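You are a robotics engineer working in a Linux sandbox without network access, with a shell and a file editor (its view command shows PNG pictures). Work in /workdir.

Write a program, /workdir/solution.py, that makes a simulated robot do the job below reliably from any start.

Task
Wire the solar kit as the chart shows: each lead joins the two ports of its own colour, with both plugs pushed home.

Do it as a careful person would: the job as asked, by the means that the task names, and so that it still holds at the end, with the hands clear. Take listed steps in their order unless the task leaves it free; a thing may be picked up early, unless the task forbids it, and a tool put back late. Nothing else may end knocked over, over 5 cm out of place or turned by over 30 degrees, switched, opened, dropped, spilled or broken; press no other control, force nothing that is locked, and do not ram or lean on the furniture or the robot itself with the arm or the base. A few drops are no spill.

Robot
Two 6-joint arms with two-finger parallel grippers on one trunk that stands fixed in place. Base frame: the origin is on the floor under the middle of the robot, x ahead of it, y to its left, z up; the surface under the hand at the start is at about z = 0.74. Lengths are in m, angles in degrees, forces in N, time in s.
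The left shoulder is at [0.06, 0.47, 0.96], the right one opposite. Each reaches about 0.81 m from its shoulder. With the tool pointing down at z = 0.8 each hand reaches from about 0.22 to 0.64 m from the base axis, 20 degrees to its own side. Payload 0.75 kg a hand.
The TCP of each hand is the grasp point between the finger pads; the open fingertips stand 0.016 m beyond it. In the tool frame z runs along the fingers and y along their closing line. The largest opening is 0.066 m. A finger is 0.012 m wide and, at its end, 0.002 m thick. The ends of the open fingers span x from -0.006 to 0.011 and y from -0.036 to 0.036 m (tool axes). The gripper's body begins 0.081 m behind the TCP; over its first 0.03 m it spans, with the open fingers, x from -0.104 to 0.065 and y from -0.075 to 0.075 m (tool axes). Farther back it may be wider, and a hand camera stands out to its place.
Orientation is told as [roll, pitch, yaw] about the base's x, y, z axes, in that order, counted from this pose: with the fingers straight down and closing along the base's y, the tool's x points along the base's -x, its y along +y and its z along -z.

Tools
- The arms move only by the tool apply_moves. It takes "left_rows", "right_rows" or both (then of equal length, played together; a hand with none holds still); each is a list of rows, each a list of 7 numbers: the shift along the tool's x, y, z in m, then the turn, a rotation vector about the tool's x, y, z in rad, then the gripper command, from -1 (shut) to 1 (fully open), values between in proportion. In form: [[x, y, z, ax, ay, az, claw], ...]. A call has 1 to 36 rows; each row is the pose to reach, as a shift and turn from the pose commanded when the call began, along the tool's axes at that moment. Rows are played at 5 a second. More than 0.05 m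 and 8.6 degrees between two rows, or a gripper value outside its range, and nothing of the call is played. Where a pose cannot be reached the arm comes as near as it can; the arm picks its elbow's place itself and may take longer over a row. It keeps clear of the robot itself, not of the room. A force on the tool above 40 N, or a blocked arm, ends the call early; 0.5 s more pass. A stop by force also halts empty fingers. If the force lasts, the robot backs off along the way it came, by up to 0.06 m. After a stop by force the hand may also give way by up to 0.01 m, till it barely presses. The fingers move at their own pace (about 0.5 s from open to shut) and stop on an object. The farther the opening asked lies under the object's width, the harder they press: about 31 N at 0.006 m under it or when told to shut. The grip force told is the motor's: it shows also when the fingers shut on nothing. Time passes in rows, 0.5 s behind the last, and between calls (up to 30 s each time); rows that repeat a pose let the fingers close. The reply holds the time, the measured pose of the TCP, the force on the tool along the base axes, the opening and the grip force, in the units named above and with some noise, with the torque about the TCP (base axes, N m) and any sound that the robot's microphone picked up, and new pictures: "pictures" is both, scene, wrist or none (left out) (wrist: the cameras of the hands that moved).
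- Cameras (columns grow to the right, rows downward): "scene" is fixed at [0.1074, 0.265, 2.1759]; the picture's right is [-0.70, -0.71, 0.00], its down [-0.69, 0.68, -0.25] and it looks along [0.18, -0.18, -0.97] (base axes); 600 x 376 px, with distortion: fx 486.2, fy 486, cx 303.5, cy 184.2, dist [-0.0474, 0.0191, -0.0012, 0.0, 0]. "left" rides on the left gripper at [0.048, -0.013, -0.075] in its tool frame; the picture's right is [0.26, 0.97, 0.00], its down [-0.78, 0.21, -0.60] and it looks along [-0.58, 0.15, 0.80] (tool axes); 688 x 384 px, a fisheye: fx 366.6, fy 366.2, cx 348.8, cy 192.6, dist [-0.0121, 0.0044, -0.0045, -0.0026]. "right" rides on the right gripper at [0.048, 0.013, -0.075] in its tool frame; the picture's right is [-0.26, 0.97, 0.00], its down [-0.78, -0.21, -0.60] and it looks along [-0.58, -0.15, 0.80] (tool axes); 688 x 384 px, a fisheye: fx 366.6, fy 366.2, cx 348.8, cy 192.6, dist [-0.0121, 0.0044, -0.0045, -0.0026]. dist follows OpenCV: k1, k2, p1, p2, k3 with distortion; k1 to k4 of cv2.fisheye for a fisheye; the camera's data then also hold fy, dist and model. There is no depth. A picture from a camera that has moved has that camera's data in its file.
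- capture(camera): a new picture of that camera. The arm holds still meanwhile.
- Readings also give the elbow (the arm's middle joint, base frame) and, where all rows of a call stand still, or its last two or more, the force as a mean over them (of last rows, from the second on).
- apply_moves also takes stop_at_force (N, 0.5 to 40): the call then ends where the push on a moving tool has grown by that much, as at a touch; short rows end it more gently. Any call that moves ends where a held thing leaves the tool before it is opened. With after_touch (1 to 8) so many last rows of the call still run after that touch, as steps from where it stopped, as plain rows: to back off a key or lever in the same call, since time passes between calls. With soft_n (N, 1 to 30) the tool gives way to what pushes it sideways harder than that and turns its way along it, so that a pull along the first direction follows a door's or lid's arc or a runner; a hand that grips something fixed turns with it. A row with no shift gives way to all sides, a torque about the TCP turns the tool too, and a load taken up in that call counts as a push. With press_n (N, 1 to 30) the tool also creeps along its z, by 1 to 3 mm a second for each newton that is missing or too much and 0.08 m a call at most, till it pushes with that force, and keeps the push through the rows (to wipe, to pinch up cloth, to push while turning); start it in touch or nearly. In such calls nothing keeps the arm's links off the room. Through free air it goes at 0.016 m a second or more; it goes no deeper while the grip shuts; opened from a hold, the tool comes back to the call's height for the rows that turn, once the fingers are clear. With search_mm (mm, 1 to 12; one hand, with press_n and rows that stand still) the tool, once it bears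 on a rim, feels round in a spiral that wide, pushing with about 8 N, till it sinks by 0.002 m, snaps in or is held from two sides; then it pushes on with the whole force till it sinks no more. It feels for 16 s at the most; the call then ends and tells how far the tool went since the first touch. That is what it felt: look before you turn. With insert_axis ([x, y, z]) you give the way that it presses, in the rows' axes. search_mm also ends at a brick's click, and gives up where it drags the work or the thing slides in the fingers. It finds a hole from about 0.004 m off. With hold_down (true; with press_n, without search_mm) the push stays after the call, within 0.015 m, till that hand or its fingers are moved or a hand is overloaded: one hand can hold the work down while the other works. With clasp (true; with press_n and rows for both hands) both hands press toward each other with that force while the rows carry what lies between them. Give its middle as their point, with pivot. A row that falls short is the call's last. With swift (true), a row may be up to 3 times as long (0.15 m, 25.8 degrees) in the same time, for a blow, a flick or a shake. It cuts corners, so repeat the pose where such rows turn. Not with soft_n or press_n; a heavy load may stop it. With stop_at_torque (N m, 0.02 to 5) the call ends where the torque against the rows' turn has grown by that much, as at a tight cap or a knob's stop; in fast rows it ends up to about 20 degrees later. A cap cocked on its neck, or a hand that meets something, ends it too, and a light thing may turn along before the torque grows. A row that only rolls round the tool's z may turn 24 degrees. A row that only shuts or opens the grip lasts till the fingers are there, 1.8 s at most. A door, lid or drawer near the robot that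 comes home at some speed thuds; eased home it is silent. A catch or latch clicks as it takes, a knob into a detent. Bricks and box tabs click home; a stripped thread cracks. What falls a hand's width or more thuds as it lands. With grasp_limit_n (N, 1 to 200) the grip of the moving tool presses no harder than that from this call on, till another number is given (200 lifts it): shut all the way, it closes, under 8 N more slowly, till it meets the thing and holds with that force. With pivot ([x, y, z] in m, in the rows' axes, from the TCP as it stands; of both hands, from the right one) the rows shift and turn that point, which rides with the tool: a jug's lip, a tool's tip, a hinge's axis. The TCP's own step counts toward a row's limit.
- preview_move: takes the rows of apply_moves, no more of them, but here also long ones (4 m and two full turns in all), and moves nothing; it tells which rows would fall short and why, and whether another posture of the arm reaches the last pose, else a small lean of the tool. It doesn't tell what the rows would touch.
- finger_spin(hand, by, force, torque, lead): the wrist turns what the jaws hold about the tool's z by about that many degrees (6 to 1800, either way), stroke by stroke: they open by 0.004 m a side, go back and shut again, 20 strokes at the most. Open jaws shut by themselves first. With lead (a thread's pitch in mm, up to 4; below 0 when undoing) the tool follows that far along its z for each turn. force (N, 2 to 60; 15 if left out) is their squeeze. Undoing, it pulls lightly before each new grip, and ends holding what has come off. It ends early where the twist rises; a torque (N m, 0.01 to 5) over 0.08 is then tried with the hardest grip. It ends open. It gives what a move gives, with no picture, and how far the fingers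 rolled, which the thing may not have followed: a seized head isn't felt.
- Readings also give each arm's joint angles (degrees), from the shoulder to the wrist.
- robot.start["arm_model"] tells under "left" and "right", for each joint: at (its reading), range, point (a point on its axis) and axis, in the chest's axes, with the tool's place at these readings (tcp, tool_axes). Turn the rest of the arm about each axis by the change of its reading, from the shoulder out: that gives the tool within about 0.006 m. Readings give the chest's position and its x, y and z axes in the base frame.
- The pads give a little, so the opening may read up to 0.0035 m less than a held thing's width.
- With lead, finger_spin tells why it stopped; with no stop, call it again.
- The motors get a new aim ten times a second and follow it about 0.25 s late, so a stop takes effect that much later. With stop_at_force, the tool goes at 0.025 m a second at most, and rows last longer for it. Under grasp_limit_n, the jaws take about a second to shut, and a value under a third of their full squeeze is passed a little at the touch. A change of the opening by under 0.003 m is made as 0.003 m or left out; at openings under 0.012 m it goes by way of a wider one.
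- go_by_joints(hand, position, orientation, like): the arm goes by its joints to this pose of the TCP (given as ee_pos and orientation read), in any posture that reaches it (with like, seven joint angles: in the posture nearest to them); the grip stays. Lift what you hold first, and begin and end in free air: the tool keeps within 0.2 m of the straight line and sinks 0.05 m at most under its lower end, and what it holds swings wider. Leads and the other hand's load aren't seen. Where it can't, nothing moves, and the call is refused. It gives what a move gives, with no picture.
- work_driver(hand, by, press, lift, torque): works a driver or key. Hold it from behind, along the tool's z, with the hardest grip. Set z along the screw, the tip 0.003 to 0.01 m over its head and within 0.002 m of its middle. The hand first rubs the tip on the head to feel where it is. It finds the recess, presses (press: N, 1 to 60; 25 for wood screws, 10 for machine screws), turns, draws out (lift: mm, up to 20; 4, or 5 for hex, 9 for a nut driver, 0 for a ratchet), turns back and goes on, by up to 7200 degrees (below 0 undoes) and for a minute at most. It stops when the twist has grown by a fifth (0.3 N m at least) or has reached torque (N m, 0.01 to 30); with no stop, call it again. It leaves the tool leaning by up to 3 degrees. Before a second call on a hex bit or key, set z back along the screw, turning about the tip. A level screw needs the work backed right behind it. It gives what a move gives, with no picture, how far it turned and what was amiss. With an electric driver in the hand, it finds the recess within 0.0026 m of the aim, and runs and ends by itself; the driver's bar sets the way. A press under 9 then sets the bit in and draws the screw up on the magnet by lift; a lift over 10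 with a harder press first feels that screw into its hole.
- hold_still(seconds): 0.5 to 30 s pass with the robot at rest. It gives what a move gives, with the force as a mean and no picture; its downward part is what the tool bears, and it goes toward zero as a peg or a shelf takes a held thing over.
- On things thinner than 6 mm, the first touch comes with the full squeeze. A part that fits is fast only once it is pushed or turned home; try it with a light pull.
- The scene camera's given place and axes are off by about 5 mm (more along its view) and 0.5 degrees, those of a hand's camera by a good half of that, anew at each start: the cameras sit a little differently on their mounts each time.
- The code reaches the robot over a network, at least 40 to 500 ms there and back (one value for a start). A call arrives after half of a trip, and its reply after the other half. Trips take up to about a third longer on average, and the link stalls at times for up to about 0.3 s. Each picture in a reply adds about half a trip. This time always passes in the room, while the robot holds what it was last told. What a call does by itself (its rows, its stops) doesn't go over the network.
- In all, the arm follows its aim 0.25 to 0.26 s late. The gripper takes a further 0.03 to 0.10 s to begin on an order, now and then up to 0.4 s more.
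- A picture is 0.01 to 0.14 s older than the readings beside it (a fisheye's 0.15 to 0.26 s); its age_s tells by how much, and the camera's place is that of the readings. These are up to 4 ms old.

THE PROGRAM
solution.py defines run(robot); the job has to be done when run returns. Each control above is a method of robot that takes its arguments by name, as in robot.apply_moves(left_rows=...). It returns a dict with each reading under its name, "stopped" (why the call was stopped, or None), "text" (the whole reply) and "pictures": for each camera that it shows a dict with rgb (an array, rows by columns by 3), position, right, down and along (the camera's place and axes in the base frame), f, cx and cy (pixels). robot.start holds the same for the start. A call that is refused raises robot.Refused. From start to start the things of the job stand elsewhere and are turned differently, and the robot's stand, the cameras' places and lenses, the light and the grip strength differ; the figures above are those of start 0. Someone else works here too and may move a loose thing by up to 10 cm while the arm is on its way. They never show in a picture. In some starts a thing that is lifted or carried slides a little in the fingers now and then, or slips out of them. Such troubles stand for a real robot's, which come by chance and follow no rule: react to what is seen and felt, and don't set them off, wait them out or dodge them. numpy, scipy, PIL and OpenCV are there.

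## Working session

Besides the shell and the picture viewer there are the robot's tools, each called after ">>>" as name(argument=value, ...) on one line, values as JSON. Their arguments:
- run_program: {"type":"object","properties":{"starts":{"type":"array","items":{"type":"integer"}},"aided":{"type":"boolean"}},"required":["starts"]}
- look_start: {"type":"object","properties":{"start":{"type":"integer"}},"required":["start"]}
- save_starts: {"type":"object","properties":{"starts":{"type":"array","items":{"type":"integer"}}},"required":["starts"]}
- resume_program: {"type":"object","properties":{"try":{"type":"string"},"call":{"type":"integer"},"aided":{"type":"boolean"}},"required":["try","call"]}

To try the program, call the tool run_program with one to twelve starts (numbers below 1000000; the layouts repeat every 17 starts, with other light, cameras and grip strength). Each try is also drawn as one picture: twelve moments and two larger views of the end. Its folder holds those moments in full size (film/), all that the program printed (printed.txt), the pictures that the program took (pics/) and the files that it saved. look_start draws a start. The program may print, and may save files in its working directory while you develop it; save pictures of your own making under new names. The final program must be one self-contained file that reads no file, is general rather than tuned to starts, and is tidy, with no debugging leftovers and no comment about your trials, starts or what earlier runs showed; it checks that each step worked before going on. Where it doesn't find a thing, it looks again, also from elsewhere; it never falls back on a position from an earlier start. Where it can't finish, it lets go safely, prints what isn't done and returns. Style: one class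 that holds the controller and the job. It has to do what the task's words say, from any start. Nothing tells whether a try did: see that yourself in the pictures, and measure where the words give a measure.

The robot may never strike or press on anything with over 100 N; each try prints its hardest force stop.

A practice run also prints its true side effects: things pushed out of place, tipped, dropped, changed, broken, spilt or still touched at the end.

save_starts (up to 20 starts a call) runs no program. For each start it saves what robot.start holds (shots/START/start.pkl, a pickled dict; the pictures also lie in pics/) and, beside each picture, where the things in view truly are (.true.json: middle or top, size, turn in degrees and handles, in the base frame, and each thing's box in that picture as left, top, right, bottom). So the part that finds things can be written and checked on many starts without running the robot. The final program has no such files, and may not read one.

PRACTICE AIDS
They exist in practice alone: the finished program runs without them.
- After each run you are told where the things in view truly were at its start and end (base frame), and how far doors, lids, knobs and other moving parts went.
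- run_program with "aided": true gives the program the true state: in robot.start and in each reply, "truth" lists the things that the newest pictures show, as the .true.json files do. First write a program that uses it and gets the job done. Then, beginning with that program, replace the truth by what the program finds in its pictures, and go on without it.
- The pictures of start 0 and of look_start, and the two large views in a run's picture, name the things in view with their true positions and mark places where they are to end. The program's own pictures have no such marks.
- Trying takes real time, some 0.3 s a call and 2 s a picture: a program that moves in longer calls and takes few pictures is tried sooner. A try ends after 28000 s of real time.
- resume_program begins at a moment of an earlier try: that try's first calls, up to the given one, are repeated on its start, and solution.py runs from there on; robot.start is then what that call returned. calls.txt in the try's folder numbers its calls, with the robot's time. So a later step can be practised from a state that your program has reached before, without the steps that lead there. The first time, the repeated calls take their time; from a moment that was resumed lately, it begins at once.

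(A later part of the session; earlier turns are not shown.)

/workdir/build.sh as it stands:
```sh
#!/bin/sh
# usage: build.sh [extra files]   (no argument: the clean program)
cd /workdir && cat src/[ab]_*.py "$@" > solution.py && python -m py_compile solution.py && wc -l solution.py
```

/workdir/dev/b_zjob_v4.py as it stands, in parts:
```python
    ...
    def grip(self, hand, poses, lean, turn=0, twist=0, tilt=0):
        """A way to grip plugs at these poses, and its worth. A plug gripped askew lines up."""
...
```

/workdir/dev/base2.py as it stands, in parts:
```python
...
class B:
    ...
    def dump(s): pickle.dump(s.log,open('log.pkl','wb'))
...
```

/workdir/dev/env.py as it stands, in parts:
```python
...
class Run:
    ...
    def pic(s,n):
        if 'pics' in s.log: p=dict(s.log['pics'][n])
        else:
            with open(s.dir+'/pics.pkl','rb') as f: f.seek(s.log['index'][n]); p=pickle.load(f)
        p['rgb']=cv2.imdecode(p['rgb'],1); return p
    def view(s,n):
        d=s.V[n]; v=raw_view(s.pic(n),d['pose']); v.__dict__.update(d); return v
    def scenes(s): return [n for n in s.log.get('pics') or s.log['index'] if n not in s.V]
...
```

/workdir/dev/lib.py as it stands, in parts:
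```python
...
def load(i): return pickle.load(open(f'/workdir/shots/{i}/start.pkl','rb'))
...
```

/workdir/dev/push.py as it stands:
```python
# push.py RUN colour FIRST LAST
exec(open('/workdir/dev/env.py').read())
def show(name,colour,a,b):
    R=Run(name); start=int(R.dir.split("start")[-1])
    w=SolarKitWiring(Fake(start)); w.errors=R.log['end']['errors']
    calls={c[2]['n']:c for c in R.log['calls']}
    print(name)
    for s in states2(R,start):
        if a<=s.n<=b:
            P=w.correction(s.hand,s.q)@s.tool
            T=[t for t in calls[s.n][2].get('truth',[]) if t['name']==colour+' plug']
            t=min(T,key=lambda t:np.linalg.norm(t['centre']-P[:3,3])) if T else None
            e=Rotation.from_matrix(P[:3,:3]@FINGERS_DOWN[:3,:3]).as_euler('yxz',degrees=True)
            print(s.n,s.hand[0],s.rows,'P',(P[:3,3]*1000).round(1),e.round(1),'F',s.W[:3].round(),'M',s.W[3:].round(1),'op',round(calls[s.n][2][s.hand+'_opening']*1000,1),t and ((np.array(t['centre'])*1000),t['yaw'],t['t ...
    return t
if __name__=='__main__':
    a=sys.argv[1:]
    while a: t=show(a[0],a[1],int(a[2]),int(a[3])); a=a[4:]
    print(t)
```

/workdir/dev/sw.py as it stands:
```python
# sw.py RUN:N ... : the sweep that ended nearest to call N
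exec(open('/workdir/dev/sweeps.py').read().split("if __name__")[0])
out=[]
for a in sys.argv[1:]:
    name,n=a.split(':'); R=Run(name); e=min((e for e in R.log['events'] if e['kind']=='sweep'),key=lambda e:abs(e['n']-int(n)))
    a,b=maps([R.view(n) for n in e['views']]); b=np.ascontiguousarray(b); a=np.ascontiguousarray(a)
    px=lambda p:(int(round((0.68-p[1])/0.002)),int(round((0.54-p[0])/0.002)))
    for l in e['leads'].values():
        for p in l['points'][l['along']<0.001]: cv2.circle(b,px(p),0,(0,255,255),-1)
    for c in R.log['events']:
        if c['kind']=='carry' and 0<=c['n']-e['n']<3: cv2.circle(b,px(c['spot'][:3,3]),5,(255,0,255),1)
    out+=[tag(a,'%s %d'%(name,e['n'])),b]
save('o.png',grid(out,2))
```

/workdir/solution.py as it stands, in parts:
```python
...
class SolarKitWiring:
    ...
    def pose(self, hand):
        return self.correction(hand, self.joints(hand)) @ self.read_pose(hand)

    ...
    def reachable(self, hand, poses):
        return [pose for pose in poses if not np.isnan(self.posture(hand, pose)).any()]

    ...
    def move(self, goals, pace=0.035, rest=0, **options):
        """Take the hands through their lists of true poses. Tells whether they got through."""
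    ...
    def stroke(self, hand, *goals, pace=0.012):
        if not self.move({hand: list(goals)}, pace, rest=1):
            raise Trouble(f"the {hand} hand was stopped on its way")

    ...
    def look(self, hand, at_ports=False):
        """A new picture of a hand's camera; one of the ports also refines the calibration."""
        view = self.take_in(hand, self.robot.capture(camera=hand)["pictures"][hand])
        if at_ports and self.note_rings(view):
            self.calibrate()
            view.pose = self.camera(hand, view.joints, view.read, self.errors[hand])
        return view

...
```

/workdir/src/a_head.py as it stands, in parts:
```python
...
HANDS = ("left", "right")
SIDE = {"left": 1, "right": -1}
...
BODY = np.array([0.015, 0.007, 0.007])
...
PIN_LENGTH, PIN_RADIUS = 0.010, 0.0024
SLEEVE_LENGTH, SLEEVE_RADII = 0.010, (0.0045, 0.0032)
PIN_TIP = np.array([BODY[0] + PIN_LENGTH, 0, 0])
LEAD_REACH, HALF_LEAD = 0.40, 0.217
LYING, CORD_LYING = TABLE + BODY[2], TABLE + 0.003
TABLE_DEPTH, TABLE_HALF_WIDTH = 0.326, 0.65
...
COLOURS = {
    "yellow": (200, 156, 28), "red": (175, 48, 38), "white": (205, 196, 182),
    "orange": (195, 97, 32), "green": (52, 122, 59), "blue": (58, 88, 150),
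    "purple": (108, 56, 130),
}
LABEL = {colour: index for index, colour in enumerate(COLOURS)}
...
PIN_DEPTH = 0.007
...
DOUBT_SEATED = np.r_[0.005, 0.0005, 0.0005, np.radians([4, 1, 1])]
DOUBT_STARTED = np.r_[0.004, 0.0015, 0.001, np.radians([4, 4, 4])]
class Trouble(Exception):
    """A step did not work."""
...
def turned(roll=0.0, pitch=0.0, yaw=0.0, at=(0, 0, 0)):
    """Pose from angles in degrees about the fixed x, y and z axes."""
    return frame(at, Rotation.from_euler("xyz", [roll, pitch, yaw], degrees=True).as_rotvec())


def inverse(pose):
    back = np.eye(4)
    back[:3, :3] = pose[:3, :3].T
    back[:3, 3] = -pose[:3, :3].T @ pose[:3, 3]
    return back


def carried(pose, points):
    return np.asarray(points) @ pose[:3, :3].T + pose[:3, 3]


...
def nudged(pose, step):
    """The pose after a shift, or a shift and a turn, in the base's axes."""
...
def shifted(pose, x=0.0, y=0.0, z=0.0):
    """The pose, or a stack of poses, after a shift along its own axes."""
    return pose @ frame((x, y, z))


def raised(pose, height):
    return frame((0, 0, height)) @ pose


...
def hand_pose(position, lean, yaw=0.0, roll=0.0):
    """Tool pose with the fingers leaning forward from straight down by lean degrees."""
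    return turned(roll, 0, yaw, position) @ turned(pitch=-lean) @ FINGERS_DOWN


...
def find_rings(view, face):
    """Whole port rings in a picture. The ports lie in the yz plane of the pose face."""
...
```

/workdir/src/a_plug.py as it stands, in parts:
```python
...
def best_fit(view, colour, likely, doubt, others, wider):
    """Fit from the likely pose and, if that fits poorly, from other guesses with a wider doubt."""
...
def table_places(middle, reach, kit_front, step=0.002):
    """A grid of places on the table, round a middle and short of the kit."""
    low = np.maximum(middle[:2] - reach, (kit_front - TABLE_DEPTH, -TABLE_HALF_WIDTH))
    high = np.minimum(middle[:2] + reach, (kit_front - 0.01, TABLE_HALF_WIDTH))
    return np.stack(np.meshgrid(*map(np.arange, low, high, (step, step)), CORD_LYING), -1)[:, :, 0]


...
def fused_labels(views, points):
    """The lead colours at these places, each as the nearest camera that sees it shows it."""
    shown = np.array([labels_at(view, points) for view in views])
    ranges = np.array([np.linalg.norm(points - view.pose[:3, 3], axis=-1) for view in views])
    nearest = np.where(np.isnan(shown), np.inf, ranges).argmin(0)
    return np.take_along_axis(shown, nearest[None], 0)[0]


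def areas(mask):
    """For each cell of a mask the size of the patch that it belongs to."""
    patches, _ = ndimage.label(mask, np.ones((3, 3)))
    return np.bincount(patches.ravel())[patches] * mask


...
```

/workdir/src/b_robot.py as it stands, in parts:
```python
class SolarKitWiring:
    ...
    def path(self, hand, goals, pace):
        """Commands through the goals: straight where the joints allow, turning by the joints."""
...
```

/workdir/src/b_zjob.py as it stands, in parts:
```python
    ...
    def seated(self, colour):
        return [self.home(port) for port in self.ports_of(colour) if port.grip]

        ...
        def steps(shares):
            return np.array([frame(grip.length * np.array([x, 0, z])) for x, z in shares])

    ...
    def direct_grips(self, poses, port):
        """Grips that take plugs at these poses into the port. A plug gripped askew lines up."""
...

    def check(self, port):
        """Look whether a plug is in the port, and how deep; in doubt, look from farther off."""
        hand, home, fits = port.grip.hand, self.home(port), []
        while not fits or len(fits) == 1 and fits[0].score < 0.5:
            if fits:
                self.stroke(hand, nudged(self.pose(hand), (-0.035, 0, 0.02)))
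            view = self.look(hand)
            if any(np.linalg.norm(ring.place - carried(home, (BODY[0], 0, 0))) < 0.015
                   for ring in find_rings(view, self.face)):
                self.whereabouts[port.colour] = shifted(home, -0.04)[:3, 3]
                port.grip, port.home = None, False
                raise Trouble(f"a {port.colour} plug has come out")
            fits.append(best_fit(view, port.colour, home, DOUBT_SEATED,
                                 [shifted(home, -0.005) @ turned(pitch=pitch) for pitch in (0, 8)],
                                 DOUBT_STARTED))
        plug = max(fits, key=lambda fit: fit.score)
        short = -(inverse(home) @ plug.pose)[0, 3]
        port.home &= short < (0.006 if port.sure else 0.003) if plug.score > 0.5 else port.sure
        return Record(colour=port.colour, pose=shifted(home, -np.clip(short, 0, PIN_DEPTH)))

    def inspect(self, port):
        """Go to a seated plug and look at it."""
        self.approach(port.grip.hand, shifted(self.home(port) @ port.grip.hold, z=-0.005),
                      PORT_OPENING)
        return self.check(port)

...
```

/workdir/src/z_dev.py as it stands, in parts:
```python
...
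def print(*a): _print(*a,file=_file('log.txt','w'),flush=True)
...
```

View /workdir/dev/o.png

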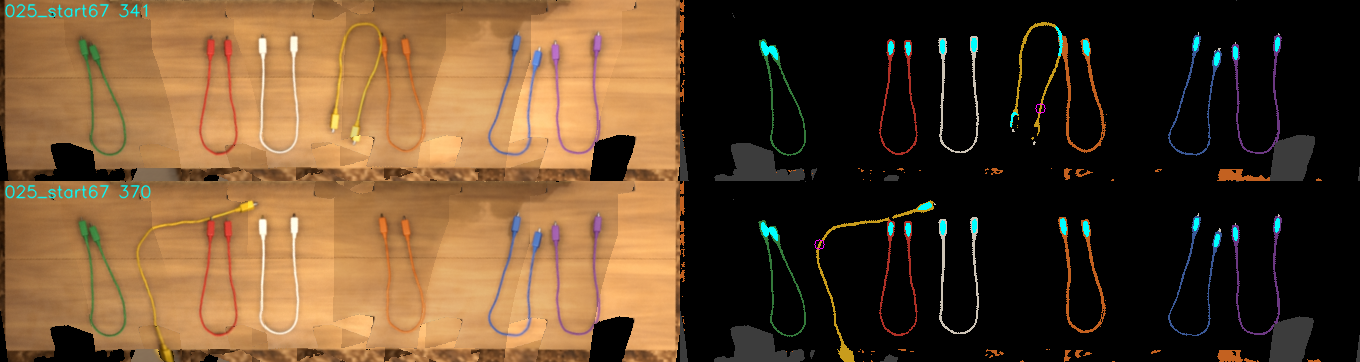

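```bash
cd /workdir && cat dev/sweeps.py | head -40; python - <<'E'
exec(open('/workdir/dev/env.py').read())
import os
tot=0
for d in sorted(glob.glob('/workdir/runs/02[135]*'))+sorted(glob.glob('/workdir/runs/019*')):
    if not os.path.exists(d+'/log.pkl'): continue
    log=pickle.load(open(d+'/log.pkl','rb')); out=[]
    for e in log['events']:
        if e['kind']!='sweep': continue
        for c,l in e['leads'].items():
            tot+=1; m=l['along'].max()
            if l['anchor'] is None and not 0.195<m<0.24 or l['anchor'] is not None and not 0.39<m<0.47: out.append('%d:%s%s%.0f'%(e['n'],c[:3],'A'*(l['anchor'] is not None),m*1000))
    print(d[14:],len(out),' '.join(out))
print(tot)
E
```

```text
exec(open('/workdir/dev/env.py').read())
def fused(views, points, what=labels_at):
    shown = np.array([labels_at(view, points) for view in views])
    far = np.array([np.linalg.norm(points - view.pose[:3, 3], axis=-1) for view in views])
    nearest = np.where(np.isnan(shown), np.inf, far).argmin(0)
    return np.take_along_axis(shown, nearest[None], 0)[0], nearest
PAL=np.array(list(COLOURS.values())+[(0,0,0)],np.uint8)
def maps(views,res=0.002):
    X,Y=np.meshgrid(np.arange(0.54,0.18,-res),np.arange(0.68,-0.68,-res),indexing='ij'); P=np.stack([X,Y,np.full_like(X,0.744)],-1)
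    L,near=fused(views,P); im=np.where(np.isnan(L)[...,None],60,PAL[np.nan_to_num(L).astype(int)]).astype(np.uint8)
    rgb=np.take_along_axis(np.array([sample(v.rgb,project(v,P)) for v in views]),near[None,...,None],0)[0].clip(0,255).astype(np.uint8)
    return rgb,im
if __name__=='__main__':
    out=[]
    for name in sys.argv[1:]:
        R=Run(name); views=[R.view(n) for n in [n for n in sorted(R.V) if R.V[n]["pose"][2,3]>1.08][-8:]]
        a,b=maps(views); out+=[tag(a,name),b]
    save('o.png',grid(out,2))
021_start51 19 55:ora176 55:whi465 55:pur175 83:ora179 83:whi470 112:ora175 112:whi465 142:ora178 142:whi464 171:ora181 171:whi465 194:ora178 194:whi466 223:ora178 252:ora81 281:ora88 310:ora93 334:ora171 363:ora168
021_start52 12 34:blu184 34:pur164 62:blu182 91:blu182 121:blu182 151:blu182 172:blu184 202:blu184 230:blu182 666:pur195 694:pur190 737:purA306
021_start53 0 
021_start54 0 
021_start56 3 34:ora104 62:ora106 119:ora106
021_start57 1 34:whi468
023_start53 0 
025_start58 1 34:whi508
025_start59 3 193:blu242 703:greA225 731:greA318
025_start61 2 55:whi507 142:whi503
025_start63 5 55:ora176 83:ora176 111:ora176 141:ora176 169:ora176
025_start66 0 
025_start67 13 55:whi468 55:blu180 84:whi466 84:blu180 113:whi465 113:blu180 142:whi467 142:blu178 171:whi467 200:whi467 341:ora246 341:yel112 370:yel427
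019_start11 1 458:oraA261
019_start14 0 
019_start26 3 34:ora162 56:ora161 249:blu244
019_start30 1 489:pur194
019_start32 2 579:ora193 876:redA231
019_start4 2 55:ora316 55:pur189
1687
```

```bash
cd /workdir && python dev/sw.py 021_start51:55 021_start51:252 021_start56:34 025_start58:34 025_start63:55 025_start67:55 019_start4:55 021_start52:34
```

```text
(no output)
```

View /workdir/dev/o.png

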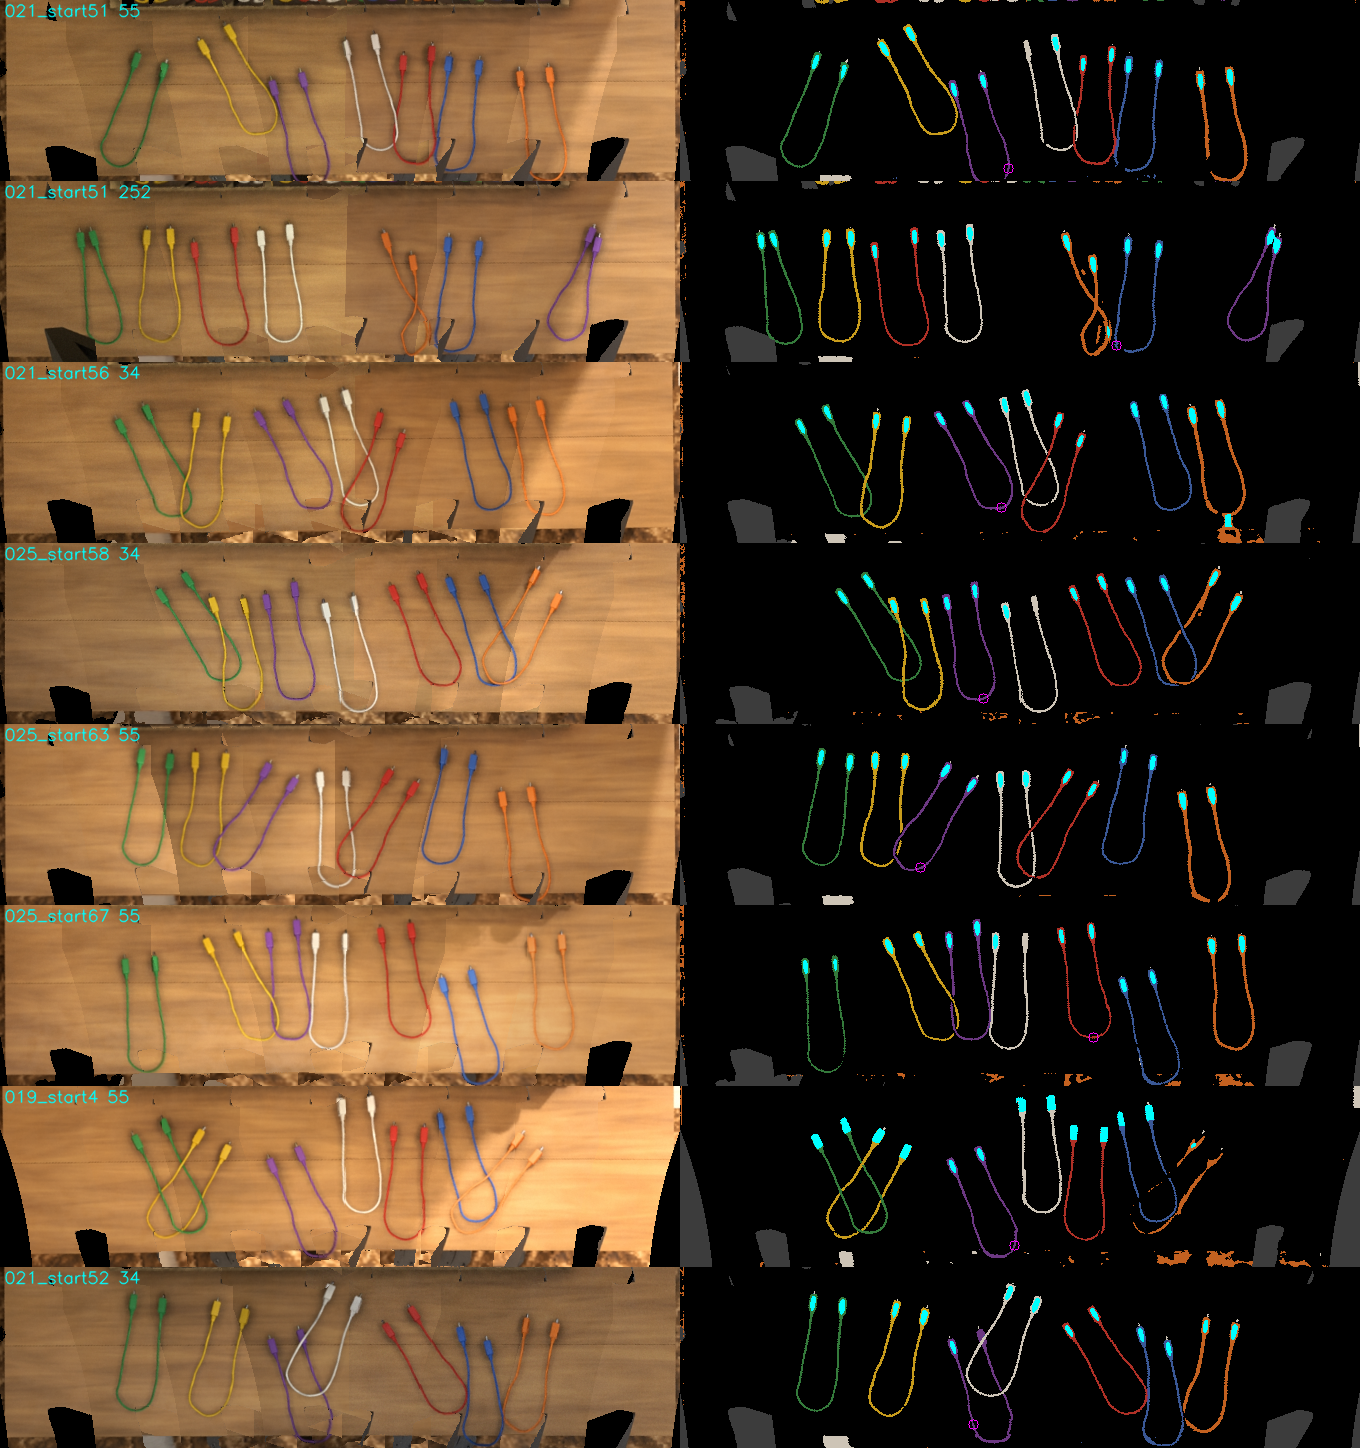

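```bash
cd /workdir && cat > dev/trace_data.py <<'E'
exec(open('/workdir/dev/env.py').read())
import os
data=[]
for d in sorted(glob.glob('/workdir/runs/0[12][789135]_*')):
    name=d.split('/')[-1]
    if not os.path.exists(d+'/log.pkl') or name[:3] not in('017','018','019','021','025'): continue
    R=Run(name); S=set(R.scenes())
    for e in R.log['events']:
        if e['kind']!='sweep' or e['n']+1 not in S: continue
        views=[R.view(n) for n in e['views']]; face=views[0].face
        places=table_places(np.zeros(2),1.0,face[0,3]); labels=fused_labels(views,places)
        data.append(dict(name=name,n=e['n'],front=face[0,3],labels=labels.astype(np.float16),anchors={c:l['anchor'] for c,l in e['leads'].items()},truth=[(t['name'],t['centre']) for t in R.pic(e['n']+1)['truth']]))
    print(name,len(data),flush=True)
pickle.dump(data,open('/workdir/dev/traces.pkl','wb'))
E
time python dev/trace_data.py | tail -3
```

```text
025_start63 293
025_start66 303
025_start67 324
real	4m18.888s
user	4m13.957s
sys	0m2.266s
```

```bash
cd /workdir && cat > dev/trace_eval.py <<'E'
exec(open('/workdir/dev/env.py').read())
data=pickle.load(open('/workdir/dev/traces.pkl','rb'))
def prep(colour,places,labels,anchor):
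    own = areas(labels == LABEL[colour]) >= 10
    points, bulk = places[own], areas(ndimage.gaussian_filter(1.0 * own, 2.5) > 0.7)[own]
    if len(points) < 100: return None
    tree = KDTree(points); steps = tree.sparse_distance_matrix(tree, 0.04).tocsr(); steps.data += 2 * (steps.data - 0.012).clip(0)
    _, parts = connected_components(steps); sizes = np.bincount(parts)[parts]
    away = 1.0 * sizes if anchor is None else np.linalg.norm(points - anchor, axis=1)
    walk=lambda s: np.nan_to_num(dijkstra(steps, indices=s, min_only=True), posinf=np.nan)
    along = walk(np.nanargmax(walk(np.where(sizes == sizes.max(), away, np.inf).argmin())))
    tips = (along < 0.03) | (along > np.nanmax(along) - 0.03) & (anchor is None)
    bulk = bulk*((sizes > sizes.max() / 3) & (away > 0.03))
    return Record(points=points,bulk=bulk,walk=walk,along=along,tips=tips,anchor=anchor,long=np.nanmax(along))
def A(t): return t.bulk>t.bulk.max()/3 if t.bulk.max()>(25 if t.long>0.37 else 8) else t.tips
def B(t): return t.bulk>t.bulk.max()/3 if t.bulk.max()>8 and t.long<0.37 else t.tips
def C(t):
    thick=t.bulk>max(t.bulk.max()/3,8)
    if t.long>0.37: thick&=t.walk(np.flatnonzero(t.tips))<0.06
    return thick if thick.any() else t.tips
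def D(t):
    thick=t.bulk>max(t.bulk.max()/3,8)
    if thick.any() and np.nanmax(t.walk(np.flatnonzero(thick)))>0.15: return thick
    return t.tips
V=dict(A=A,B=B,C=C,D=D); bad={k:[] for k in V}; tot=0
for d in data:
    places=table_places(np.zeros(2),1.0,d['front']); labels=d['labels'].astype(np.float32)
    for colour,anchor in d['anchors'].items():
        T=np.array([c for n,c in d['truth'] if n==colour+' plug' and c[2]<0.775])
        if len(T)!=(2 if anchor is None else 1): continue
        t=prep(colour,places,labels,anchor)
        if t is None: continue
        tot+=1; near=distance_matrix(t.points[:,:2],T[:,:2]); true=t.walk(np.flatnonzero((near<near.min(0)+0.008).any(1)))
        for k,f in V.items():
            along=t.walk(np.flatnonzero(f(t))); goal=HALF_LEAD if anchor is None else 0.08
            amiss=np.abs(along-goal); sel=amiss<np.nanmin(amiss)+0.01
            err=np.nanmax(np.abs(true[sel]-min(goal,np.nanmax(true)))) if np.isfinite(true[sel]).any() else 1
            if err>0.06: bad[k].append('%s:%d%s%s/%.0f(L%.0f,b%d)'%(d['name'].replace('_start','_'),d['n'],colour[:3],'A'*(anchor is not None),err*1000,t.long*1000,t.bulk.max()))
print(tot)
for k in V: print(k,len(bad[k]),' '.join(bad[k]))
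E
time python dev/trace_eval.py
```

```text
1494
A 18 018_4:55ora/213(L427,b16) 018_4:83ora/98(L490,b46) 018_4:111ora/174(L385,b3) 018_4:140ora/217(L522,b11) 019_30:62whi/75(L468,b59) 019_30:90whi/72(L463,b64) 019_30:118whi/68(L467,b56) 019_30:140whi/72(L470,b63) 019_30:162whi/73(L471,b62) 019_30:294whi/89(L484,b66) 019_4:55ora/94(L364,b18) 019_4:83ora/95(L474,b50) 019_4:111ora/177(L486,b11) 021_56:34ora/118(L492,b87) 021_56:62ora/116(L517,b110) 021_56:119ora/116(L305,b93) 025_67:341ora/72(L280,b84) 025_67:341yel/217(L282,b0)
B 26 018_26:427gre/180(L432,b57) 018_4:55ora/213(L427,b16) 018_4:83ora/133(L490,b46) 018_4:111ora/174(L385,b3) 018_4:140ora/217(L522,b11) 018_4:159ora/173(L410,b69) 019_26:34ora/65(L383,b81) 019_26:56ora/66(L380,b79) 019_30:62whi/193(L468,b59) 019_30:90whi/187(L463,b64) 019_30:118whi/192(L467,b56) 019_30:140whi/187(L470,b63) 019_30:162whi/189(L471,b62) 019_30:190whi/192(L467,b62) 019_30:213whi/192(L476,b66) 019_30:236whi/196(L489,b63) 019_30:265whi/195(L484,b62) 019_30:294whi/195(L484,b66) 019_30:323whi/194(L484,b59) 019_4:55ora/94(L364,b18) 019_4:83ora/217(L474,b50) 019_4:111ora/177(L486,b11) 021_56:62red/217(L511,b60) 021_56:119ora/116(L305,b93) 025_67:341ora/72(L280,b84) 025_67:341yel/217(L282,b0)
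C 24 018_26:427gre/180(L432,b57) 018_4:55ora/213(L427,b16) 018_4:83ora/98(L490,b46) 018_4:111ora/174(L385,b3) 018_4:140ora/217(L522,b11) 018_4:159ora/173(L410,b69) 019_30:62whi/193(L468,b59) 019_30:90whi/187(L463,b64) 019_30:118whi/192(L467,b56) 019_30:140whi/187(L470,b63) 019_30:162whi/189(L471,b62) 019_30:190whi/192(L467,b62) 019_30:213whi/192(L476,b66) 019_30:236whi/196(L489,b63) 019_30:265whi/195(L484,b62) 019_30:294whi/195(L484,b66) 019_30:323whi/194(L484,b59) 019_4:55ora/94(L364,b18) 019_4:83ora/217(L474,b50) 019_4:111ora/177(L486,b11) 021_56:62red/217(L511,b60) 021_56:119ora/116(L305,b93) 025_67:341ora/72(L280,b84) 025_67:341yel/217(L282,b0)
D 19 018_4:55ora/96(L427,b16) 018_4:83ora/98(L490,b46) 018_4:111ora/174(L385,b3) 018_4:140ora/91(L522,b11) 019_30:62whi/75(L468,b59) 019_30:90whi/72(L463,b64) 019_30:118whi/68(L467,b56) 019_30:140whi/72(L470,b63) 019_30:162whi/73(L471,b62) 019_30:294whi/89(L484,b66) 019_4:55ora/94(L364,b18) 019_4:83ora/95(L474,b50) 019_4:111ora/112(L486,b11) 021_51:252ora/187(L260,b75) 021_51:281ora/191(L266,b79) 021_51:310ora/190(L265,b77) 021_56:119ora/209(L305,b93) 025_67:341ora/72(L280,b84) 025_67:341yel/217(L282,b0)
real	2m18.018s
user	2m16.310s
sys	0m1.407s
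```

```bash
cd /workdir && python dev/cords.py 025_start58 025_start59 025_start61 025_start63 025_start66 025_start67 | awk '{print}' | cut -c1-130; python dev/push.py 025_start58 blue 119 126 | cut -c1-120
```

```text
58  41 r pur (238,  71) lean  45 tilt   0 | before low  1.9 Fz   9 | after low  2.1 Fz   8 op  2.2 
58  69 l red (257,-197) lean  45 tilt   0 | before low  0.3 Fz   8 | after low  0.4 Fz   9 op  2.5 
58  98 r ora (279,-291) lean  -0 tilt   0 | before low  1.9 Fz  15 | after low  2.0 Fz  12 op  2.5 
58 146 r blu (252,-303) lean  30 tilt  -0 | before low  1.8 Fz  12 | after low  1.6 Fz  14 op  2.7 
58 174 l whi (218,  -8) lean  45 tilt   0 | before low  0.1 Fz   7 | after low  0.1 Fz   6 op  2.0 
58 203 l gre (299, 197) lean   0 tilt  -0 | before low  0.7 Fz   5 | after low  0.4 Fz   8 op  2.5 
58 233 l yel (222, 280) lean  45 tilt  -0 | before low -0.3 Fz  15 | after low -0.3 Fz  13 op  2.0 
58 262 r gre (246,  43) lean  -0 tilt  12 | before low  2.1 Fz  13 | after low  3.8 Fz  10 op  3.2 
58 291 l red (240, 472) lean  15 tilt  12 | before low  0.3 Fz  10 | after low  1.5 Fz   5 op  3.0 
59  64 l yel (254, 176) lean -15 tilt   0 | before low  0.7 Fz  10 | after low  0.7 Fz  10 op  2.9 
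59  93 l red (220, -96) lean  45 tilt   0 | before low  0.2 Fz   6 | after low -0.2 Fz   3 op  2.3 
59 122 r blu (282,-185) lean  -0 tilt   0 | before low  0.5 Fz  16 | after low  0.7 Fz  14 op  2.3 
59 152 r ora (296,-530) lean  -0 tilt  -0 | before low  1.8 Fz  16 | after low  2.0 Fz  16 op  2.3 
59 201 r pur (250,  96) lean -15 tilt -12 | before low  0.3 Fz   8 | after low  1.6 Fz   6 op  2.6 
59 230 l whi (219,  44) lean  45 tilt   0 | before low -0.2 Fz   7 | after low -0.2 Fz   8 op  2.3 
59 263 l whi (230,  66) lean -30 tilt  -0 | before low  0.5 Fz  10 | after low  0.7 Fz   7 op  2.1 
59 293 l gre (229, 326) lean -30 tilt   0 | before low  1.2 Fz  13 | after low  1.3 Fz  12 op  2.3 
59 321 r gre (236,  -6) lean  45 tilt  -0 | before low -0.3 Fz   6 | after low  0.3 Fz   7 op  1.3 
59 350 l yel (234, 479) lean -29 tilt -12 | before low  1.3 Fz  15 | after low  2.2 Fz  10 op  2.6 
59 517 l whi (250, 160) lean  -0 tilt  12 | before low  0.7 Fz  10 | after low  0.7 Fz   6 op  2.6 
59 638 r gre (351,-273) lean  -0 tilt  -0 | before low  0.6 Fz  12 | after low  0.8 Fz  11 op  2.3 
59 711 r gre (423,-227) lean  -0 tilt   0 | before low  1.0 Fz  10 | after low  0.8 Fz  13 op  2.1 
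61  63 l red (281, -76) lean  16 tilt   1 | before low  1.6 Fz   4 | after low  1.4 Fz   4 op  2.5 
61  92 r ora (257,-454) lean -16 tilt  -0 | before low  1.3 Fz  10 | after low  1.4 Fz  17 op  2.5 
61 121 r blu (256,-356) lean -15 tilt  -0 | before low  1.1 Fz  14 | after low  1.1 Fz  15 op  2.5 
61 149 r pur (274, 106) lean  -0 tilt  12 | before low  0.5 Fz   5 | after low  1.8 Fz   4 op  3.0 
61 178 l whi (219,  10) lean  45 tilt   0 | before low  0.7 Fz  10 | after low  0.7 Fz   8 op  1.5 
61 208 l gre (220, 221) lean -30 tilt  -0 | before low  1.1 Fz  11 | after low  1.0 Fz  11 op  2.5 
61 238 l yel (217, 160) lean -29 tilt -12 | before low  1.0 Fz  11 | after low  3.0 Fz  12 op  0.0 
61 260 r gre (258,  47) lean  -0 tilt   0 | before low  0.8 Fz   8 | after low  0.9 Fz   7 op  2.5 
61 289 l yel (225, 140) lean -30 tilt  -0 | before low  1.1 Fz   9 | after low  1.3 Fz   8 op  2.5 
61 319 l red (242, 481) lean -14 tilt  12 | before low  0.8 Fz  10 | after low  2.1 Fz   7 op  2.2 
63  62 r pur (256, 196) lean  45 tilt  -0 | before low -0.4 Fz   7 | after low -0.4 Fz   5 op  2.1 
63  90 l whi (226,  22) lean  45 tilt   0 | before low  0.2 Fz   9 | after low  0.2 Fz   9 op  2.1 
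63 120 l yel (258, 288) lean -15 tilt   0 | before low  0.3 Fz  14 | after low  0.4 Fz   8 op  2.8 
63 148 l red (243, -15) lean -30 tilt  -0 | before low  1.0 Fz  10 | after low  1.0 Fz   9 op  2.4 
63 177 r ora (219,-416) lean -30 tilt  -0 | before low  0.7 Fz  10 | after low  0.7 Fz   8 op  2.4 
63 207 r blu (260,-191) lean  -0 tilt   0 | before low -0.0 Fz  11 | after low  0.2 Fz  13 op  2.4 
63 236 l gre (259, 406) lean -15 tilt   0 | before low  0.2 Fz   9 | after low  0.5 Fz  12 op  2.8 
63 264 r gre (232,  -3) lean  45 tilt  -0 | before low -0.2 Fz   7 | after low -0.3 Fz   7 op  2.1 
63 293 l yel (236, 499) lean -30 tilt  -0 | before low  0.6 Fz  11 | after low  0.6 Fz   9 op  2.1 
66  41 l gre (248, 475) lean -15 tilt   0 | before low -0.8 Fz   8 | after low -0.8 Fz   8 op  2.7 
66  69 l yel (278, 313) lean   0 tilt  -0 | before low -0.3 Fz   8 | after low -0.3 Fz   8 op  2.5 
66  98 l red (241, -32) lean -30 tilt  -0 | before low  2.7 Fz  10 | after low  2.6 Fz   7 op  2.3 
66 127 r ora (294,-531) lean  -0 tilt   0 | before low -0.4 Fz  15 | after low -0.4 Fz   9 op  2.2 
66 156 r pur (251, 105) lean  45 tilt   0 | before low -0.6 Fz   6 | after low -0.6 Fz   6 op  2.3 
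66 185 r blu (275,-276) lean   0 tilt   0 | before low -0.0 Fz  12 | after low -0.1 Fz   6 op  2.2 
66 213 l whi (241, -20) lean   0 tilt  12 | before low -1.1 Fz   7 | after low -0.1 Fz   5 op  3.2 
66 242 l gre (244, 484) lean   0 tilt  12 | before low -0.9 Fz   6 | after low  0.3 Fz   6 op  3.0 
66 270 r gre (241,   4) lean  -0 tilt  12 | before low -0.3 Fz   7 | after low -0.4 Fz   5 op  2.1 
67  63 l red (275,-142) lean -30 tilt  -0 | before low  0.0 Fz   6 | after low -0.1 Fz   4 op  2.2 
67  92 r ora (253,-424) lean  30 tilt  -0 | before low -0.7 Fz   5 | after low -0.9 Fz   6 op  2.1 
67 121 r pur (274,  93) lean  16 tilt   0 | before low -0.7 Fz   4 | after low -0.5 Fz   3 op  2.2 
67 150 r blu (222,-314) lean -30 tilt   0 | before low -1.1 Fz   6 | after low -1.1 Fz   4 op  2.1 
67 179 l yel (273, 145) lean   0 tilt  -0 | before low -0.1 Fz  11 | after low -0.1 Fz  11 op  2.6 
67 208 l whi (257,  33) lean -30 tilt   0 | before low  0.3 Fz  11 | after low  0.2 Fz  10 op  2.2 
67 238 l yel (240, 258) lean -30 tilt   0 | before low  0.4 Fz  12 | after low  0.7 Fz   7 op  2.2 
67 268 l red (243, 488) lean   0 tilt  12 | before low  0.5 Fz  12 | after low  1.9 Fz   9 op  2.9 
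67 297 l gre (219, 411) lean -30 tilt   0 | before low  0.9 Fz   9 | after low  0.9 Fz  11 op  2.5 
67 325 l yel (240,  -7) lean  15 tilt -12 | before low -0.4 Fz   9 | after low  0.9 Fz   7 op  2.3 
67 349 l yel (329, -43) lean  15 tilt  -0 | before low -0.4 Fz   5 | after low -0.2 Fz   4 op  1.9 
67 377 l yel (414, 399) lean  -0 tilt   0 | before low  0.5 Fz  10 | after low  0.4 Fz  11 op  2.3 
67 405 l gre (237, 467) lean  29 tilt -12 | before low  0.3 Fz  10 | after low  2.1 Fz  11 op  0.0 
67 429 l gre (242, 438) lean -30 tilt   0 | before low  0.9 Fz  14 | after low  1.1 Fz  13 op  2.3 
67 457 r gre (241,  21) lean -14 tilt  12 | before low  0.5 Fz   5 | after low  1.7 Fz   4 op  0.0 
67 480 r gre (249,  37) lean   0 tilt  12 | before low -1.0 Fz   4 | after low  0.0 Fz   3 op  3.1 
67 648 r gre (233,-270) lean -30 tilt  -0 | before low -1.0 Fz   7 | after low -1.1 Fz  10 op  2.2 
67 695 r gre (354,-213) lean  -0 tilt   0 | before low -0.7 Fz  11 | after low -0.6 Fz  10 op  2.3 
025_start58
121 r 29 P [ 264.9 -331.   806.3] [ 16.    0.6 -75.2] F [4. 0. 4.] M [0.  0.3 0.2] op 15.5 None  
123 r 4 P [ 259.8 -328.2  782.1] [ 15.    0.3 -74.3] F [ 3. -0.  5.] M [0.  0.3 0.2] op 15.5 None  
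124 r 3 P [ 256.  -326.3  764.3] [ 14.9  -0.7 -75. ] F [-4. -3.  5.] M [0.  0.3 0.1] op 15.5 None  
125 r 2 P [ 255.8 -324.6  758.1] [ 15.4  -0.4 -74.3] F [ 1. -1.  3.] M [ 0.  -0.  -0.1] op 15.0 None  STOP
126 l 4 P [ 348.7   89.1 1061.9] [ 14.4   0.1 -90.2] F [-11.  15.  -8.] M [-0.3 -0.1 -0.1] op 65.5 None  
126 r 4 P [ 254.1 -325.7  882.9] [ 15.1  -0.9 -75.4] F [-0. -1. -6.] M [ 0.1 -0.2 -0.1] op 66.0 None  
None
```

```bash
cd /workdir && ./build.sh && awk 'length>100{print FILENAME":"FNR": "length": "$0}' src/[ab]_*.py; python - <<'E'
import ast,re,collections
src=open('/workdir/solution.py').read(); tree=ast.parse(src)
names=collections.Counter(re.findall(r'[A-Za-z_]\w*',src))
defs=[n.name for n in ast.walk(tree) if isinstance(n,(ast.FunctionDef,ast.ClassDef))]
defs+=[t.id for n in tree.body if isinstance(n,ast.Assign) for x in n.targets for t in ast.walk(x) if isinstance(t,ast.Name)]
defs+=[a.asname or a.name for n in tree.body if isinstance(n,(ast.Import,ast.ImportFrom)) for a in n.names]
print('unused',[d for d in defs if names[d]<2])
for f in ast.walk(tree):
    if isinstance(f,ast.FunctionDef):
        st={n.id for n in ast.walk(f) if isinstance(n,ast.Name) and isinstance(n.ctx,ast.Store)}|{a.arg for a in f.args.args}
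        ld={n.id for n in ast.walk(f) if isinstance(n,ast.Name) and isinstance(n.ctx,ast.Load)}
        if st-ld-{'_','self'}: print(f.name,st-ld-{'_','self'})
kw={k.arg for n in ast.walk(tree) if isinstance(n,ast.Call) and getattr(n.func,'id','')=='Record' for k in n.keywords}
at={n.attr for n in ast.walk(tree) if isinstance(n,ast.Attribute) and isinstance(n.ctx,ast.Load)}
print('fields never read',kw-at, {n.attr for n in ast.walk(tree) if isinstance(n,ast.Attribute) and isinstance(n.ctx,ast.Store)}-at)
E
```

```text
1504 solution.py
src/a_head.py:30: 101: ERROR_SPREAD = np.r_[np.radians([1.5, 1, 1, 2, 3, 3]), [0.003] * 3, [0.006] * 3, 0.003, 0.004, 0.004]
src/a_head.py:301: 101:     hue, saturation, _ = cv2.cvtColor(np.float32([[rgb, *COLOURS.values()]]), cv2.COLOR_RGB2HSV)[0].T
src/a_plug.py:80: 104:     return Record(colour=colour, pose=guess @ frame(change[:3], change[3:]), score=float(agrees.mean()))
src/a_plug.py:173: 101:     body = list(product(np.arange(-0.013, 0.013, 0.001), (-0.004, -0.002, 0, 0.002, 0.004), [0.005]))
src/b_zjob.py:91: 102:             self.move({hand: self.reachable(hand, [hand_pose((0.35, y, 1.04), -15, -90 * SIDE[hand])])
src/b_zjob.py:101: 102:             anchors = [shifted(home, -BODY[0] - SLEEVE_LENGTH)[:3, 3] for home in self.seated(colour)]
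src/b_zjob.py:218: 102:             grips = self.direct_grips(places @ turned(yaw=swing, at=(0, 0, LYING - CORD_LYING)), port)
src/b_zjob.py:260: 102:         return np.percentile(np.abs(along), 95) < 0.07 and np.median(depth[lead.along < 0.01]) > -0.08
unused ['__init__']
fields never read {None} set()
```

```bash
cd /workdir && python - <<'E'
def edit(p,pairs):
    s=open(p).read()
    for a,b in pairs:
        assert s.count(a)==1,(p,s.count(a),a); s=s.replace(a,b)
    open(p,'w').write(s)
edit('src/a_head.py',[
("ERROR_SPREAD = np.r_[np.radians([1.5, 1, 1, 2, 3, 3]), [0.003] * 3, [0.006] * 3, 0.003, 0.004, 0.004]",
 "ERROR_SPREAD = np.r_[np.radians([1.5, 1, 1, 2, 3, 3]), [0.003] * 3, [0.006] * 3,\n                     0.003, 0.004, 0.004]"),
("    hue, saturation, _ = cv2.cvtColor(np.float32([[rgb, *COLOURS.values()]]), cv2.COLOR_RGB2HSV)[0].T",
 "    row = np.float32([[rgb, *COLOURS.values()]])\n    hue, saturation, _ = cv2.cvtColor(row, cv2.COLOR_RGB2HSV)[0].T")])
edit('src/a_plug.py',[
("score=float(agrees.mean()))","score=agrees.mean())"),
("body = list(product(np.arange(-0.013, 0.013, 0.001), (-0.004, -0.002, 0, 0.002, 0.004), [0.005]))",
 "body = list(product(np.arange(-0.013, 0.013, 0.001), np.linspace(-0.004, 0.004, 5), [0.005]))")])
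s=open('src/b_zjob.py').read()
old=s[s.index("    def check(self, port):"):s.index("    def inspect(self")]
edit('src/b_zjob.py',[
("""            self.move({hand: self.reachable(hand, [hand_pose((0.35, y, 1.04), -15, -90 * SIDE[hand])])
                       for hand, y in zip(HANDS, pair)}, pace=0.042, rest=2)
""","""            goals = {hand: self.reachable(hand, [hand_pose((0.35, y, 1.04), -15, -90 * SIDE[hand])])
                     for hand, y in zip(HANDS, pair)}
            self.move(goals, pace=0.042, rest=2)
"""),
("            anchors = [shifted(home, -BODY[0] - SLEEVE_LENGTH)[:3, 3] for home in self.seated(colour)]",
 "            anchors = [carried(home, SLEEVE_END) for home in self.seated(colour)]"),
("""            grips = self.direct_grips(places @ turned(yaw=swing, at=(0, 0, LYING - CORD_LYING)), port)
""","""            plugs = raised(places @ turned(yaw=swing), LYING - CORD_LYING)
            grips = self.direct_grips(plugs, port)
"""),
("""        return np.percentile(np.abs(along), 95) < 0.07 and np.median(depth[lead.along < 0.01]) > -0.08
""","""        plugs_ahead = np.median(depth[lead.along < 0.01]) > -0.08
        return plugs_ahead and np.percentile(np.abs(along), 95) < 0.07
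"""),
(old,'''    def fit_seated(self, port):
        """The plug in a port as a new picture shows it."""
        view, home = self.look(port.grip.hand), self.home(port)
        if any(np.linalg.norm(ring.place - carried(home, (BODY[0], 0, 0))) < 0.015
               for ring in find_rings(view, self.face)):
            self.whereabouts[port.colour] = shifted(home, -0.04)[:3, 3]
            port.grip, port.home = None, False
            raise Trouble(f"a {port.colour} plug has come out")
        started = [shifted(home, -0.005) @ turned(pitch=pitch) for pitch in (0, 8)]
        return best_fit(view, port.colour, home, DOUBT_SEATED, started, DOUBT_STARTED)

    def check(self, port):
        """Look whether a plug is in the port, and how deep; in doubt, look from farther off."""
        hand, home, plug = port.grip.hand, self.home(port), self.fit_seated(port)
        if plug.score < 0.5:
            self.stroke(hand, nudged(self.pose(hand), (-0.035, 0, 0.02)))
            plug = max(plug, self.fit_seated(port), key=lambda fit: fit.score)
        short = -(inverse(home) @ plug.pose)[0, 3]
        port.home &= short < (0.006 if port.sure else 0.003) if plug.score > 0.5 else port.sure
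        return Record(colour=port.colour, pose=shifted(home, -np.clip(short, 0, PIN_DEPTH)))

''')])
edit('src/a_head.py',[("PIN_TIP = np.array([BODY[0] + PIN_LENGTH, 0, 0])\n","PIN_TIP = np.array([BODY[0] + PIN_LENGTH, 0, 0])\nSLEEVE_END = np.array([-BODY[0] - SLEEVE_LENGTH, 0, 0])\n")])
E
./build.sh && awk 'length>100{print FILENAME":"FNR": "length": "$0}' src/[ab]_*.py; cp solution.py dev/sol_026_clean.py; sed -n '/def press/,/def advance/p' solution.py
```

```text
1511 solution.py
    def press(self, hand, port, short, across, force, down=0):
        """Push along the pin, by aiming each soft joint as far on as that force bends it."""
        arm, aside = self.arm[hand], self.face[:3, 1]
        angles = solve_joints(arm, self.holding(hand, port, short, across))
        lever = levers(arm, angles, carried(self.held_pose(hand), PIN_TIP))
        load = self.face[:3, :3] @ (force, 0, -down)
        waist = lever[0] @ load
        excess = waist - np.clip(waist, -MOST_WAIST_TORQUE, MOST_WAIST_TORQUE)
        load -= aside * excess / (lever[0] @ aside)
        return self.move({hand: [tool_at(arm, angles + lever @ load / JOINT_STIFFNESS)]}, 0.008, 1)

    def line_up(self, hand, port, aim):
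        """Bring the pin into the port's mouth in ever shorter strokes."""
        for count, (short, share) in enumerate(APPROACH + 2 * APPROACH[-1:], 1):
            self.stroke(hand, self.holding(hand, port, short, aim), pace=0.009)
            self.settle(hand, share)
            short, across = self.pin_at(hand, port)
            if count >= len(APPROACH) and np.linalg.norm(across - aim) < 0.0013:
                break
        if short > 2 * PIN_DEPTH or np.linalg.norm(across - aim) > 0.003:
            raise Trouble(f"something holds the {port.colour} plug back")
        outward = (SIDE[hand] * 0.0008, 0)
        self.stroke(hand, self.holding(hand, port, PIN_DEPTH - 0.001, aim + outward))

    def push(self, hand, port, aim, patience):
        """Push ever harder till the plug snaps in. A pin on the rim gets only so much force.

        The fingers bear above the pin and would tip the plug's rear up, so they also press down."""
        start, (short, across) = None, self.pin_at(hand, port)
        level = across[1]
        for force in () if self.snapped else PUSH_FORCES:
            down = DOWN_SHARE * max(force - 10, 0) + DOWN_STIFFNESS * (across[1] - level)
            steer = aim + (across - aim) * (0.5, -0.5) - (0, 0.0005)
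            free = self.press(hand, port, short - 0.001, steer, force, down)
            before, (short, across) = short, self.pin_at(hand, port)
            start = short if start is None else start
            level = across[1] if force < 15 or before > PIN_DEPTH - 0.001 else level
            on_rim = force >= patience and short > max(PIN_DEPTH, start) - 0.002
            bound = before - short < 0.0004 and np.linalg.norm(self.reading[hand + "_force"]) > 34
            if self.snapped or not free or on_rim or bound or across[1] - aim[1] > 0.003:
                break
        self.press(hand, port, short, across, 0)
        return self.snapped

    def draw_out(self, hand, port):
        """Pull the held plug back, ever harder, till its pin is clear of the port."""
        for force in PULL_FORCES:
            self.press(hand, port, self.pin_at(hand, port)[0] + 0.003, (0, 0), -force)
            if self.reading[hand + "_opening"] < 0.008:
                break
            if self.pin_at(hand, port)[0] > 2 * PIN_DEPTH:
                port.grip, port.home, self.snapped = None, False, False
                return self.stroke(hand, self.holding(hand, port, 0.05), pace=0.015)
        self.leave(hand, port)
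        raise Trouble(f"the {port.colour} plug would not come out")

    def insert(self, hand, port):
        """Line the held plug up with the port and push it in; after a miss, try beside it."""
        held, misses = self.held[hand], []
        port.roll, _ = self.roll_for(hand, held.hold, port)
        for patience in (16, 16, 20, 20, 26, 26):
            before = self.holding(hand, port, 0.085)
            self.travel(hand, raised(shifted(before, 0.012), 0.02), raised(before, -0.01))
            self.settle(hand)
            self.measure_hold(hand)
            port.roll, worth = self.roll_for(hand, held.hold, port)
            if worth == -np.inf:
                raise Trouble(f"the {held.colour} plug sits badly in the fingers")
            aim = next_aim(misses)
            self.line_up(hand, port, aim)
            misses.append(self.pin_at(hand, port)[1])
            if self.push(hand, port, aim, patience) or self.pin_at(hand, port)[0] < PIN_DEPTH / 2:
                return self.leave(hand, port)
            self.draw_out(hand, port)
        raise Trouble(f"the {held.colour} plug did not find its hole")

    def leave(self, hand, port):
        """Let go of a plug in its port, and see that it stays. It may snap in only then."""
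        held = self.held[hand]
        port.grip = Record(hand=hand, hold=hand_pose(GRIP_POINT, lean_of(held.hold)),
                           grasp=held.grasp)
        self.let_go(hand)
        port.home = port.sure = self.snapped
        self.check(port)

    def fit_seated(self, port):
        """The plug in a port as a new picture shows it."""
        view, home = self.look(port.grip.hand), self.home(port)
        if any(np.linalg.norm(ring.place - carried(home, (BODY[0], 0, 0))) < 0.015
               for ring in find_rings(view, self.face)):
            self.whereabouts[port.colour] = shifted(home, -0.04)[:3, 3]
            port.grip, port.home = None, False
            raise Trouble(f"a {port.colour} plug has come out")
        started = [shifted(home, -0.005) @ turned(pitch=pitch) for pitch in (0, 8)]
        return best_fit(view, port.colour, home, DOUBT_SEATED, started, DOUBT_STARTED)

    def check(self, port):
        """Look whether a plug is in the port, and how deep; in doubt, look from farther off."""
        hand, home, plug = port.grip.hand, self.home(port), self.fit_seated(port)
        if plug.score < 0.5:
            self.stroke(hand, nudged(self.pose(hand), (-0.035, 0, 0.02)))
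            plug = max(plug, self.fit_seated(port), key=lambda fit: fit.score)
        short = -(inverse(home) @ plug.pose)[0, 3]
        port.home &= short < (0.006 if port.sure else 0.003) if plug.score > 0.5 else port.sure
        return Record(colour=port.colour, pose=shifted(home, -np.clip(short, 0, PIN_DEPTH)))

    def inspect(self, port):
        """Go to a seated plug and look at it."""
        self.approach(port.grip.hand, shifted(self.home(port) @ port.grip.hold, z=-0.005),
                      PORT_OPENING)
        return self.check(port)

    def push_again(self, port, afresh):
        """A plug that binds in its port is freed by a new grip, or else put in afresh."""
        plug, grip = self.inspect(port), port.grip
        port.grip = None
        square = self.take(grip.hand, plug, grip.hold)
        port.grip = grip
        if not square:
            self.let_go(grip.hand)
            raise Trouble(f"a cord is in the way of the {port.colour} plug")
        self.held[grip.hand].grasp = grip.grasp
        if self.push(grip.hand, port, np.zeros(2), 20) or not afresh:
            return self.leave(grip.hand, port)
        self.draw_out(grip.hand, port)
        self.insert(grip.hand, port)

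    # ------------------------------------------------------------ the job

    def advance(self, colour, setbacks):
```

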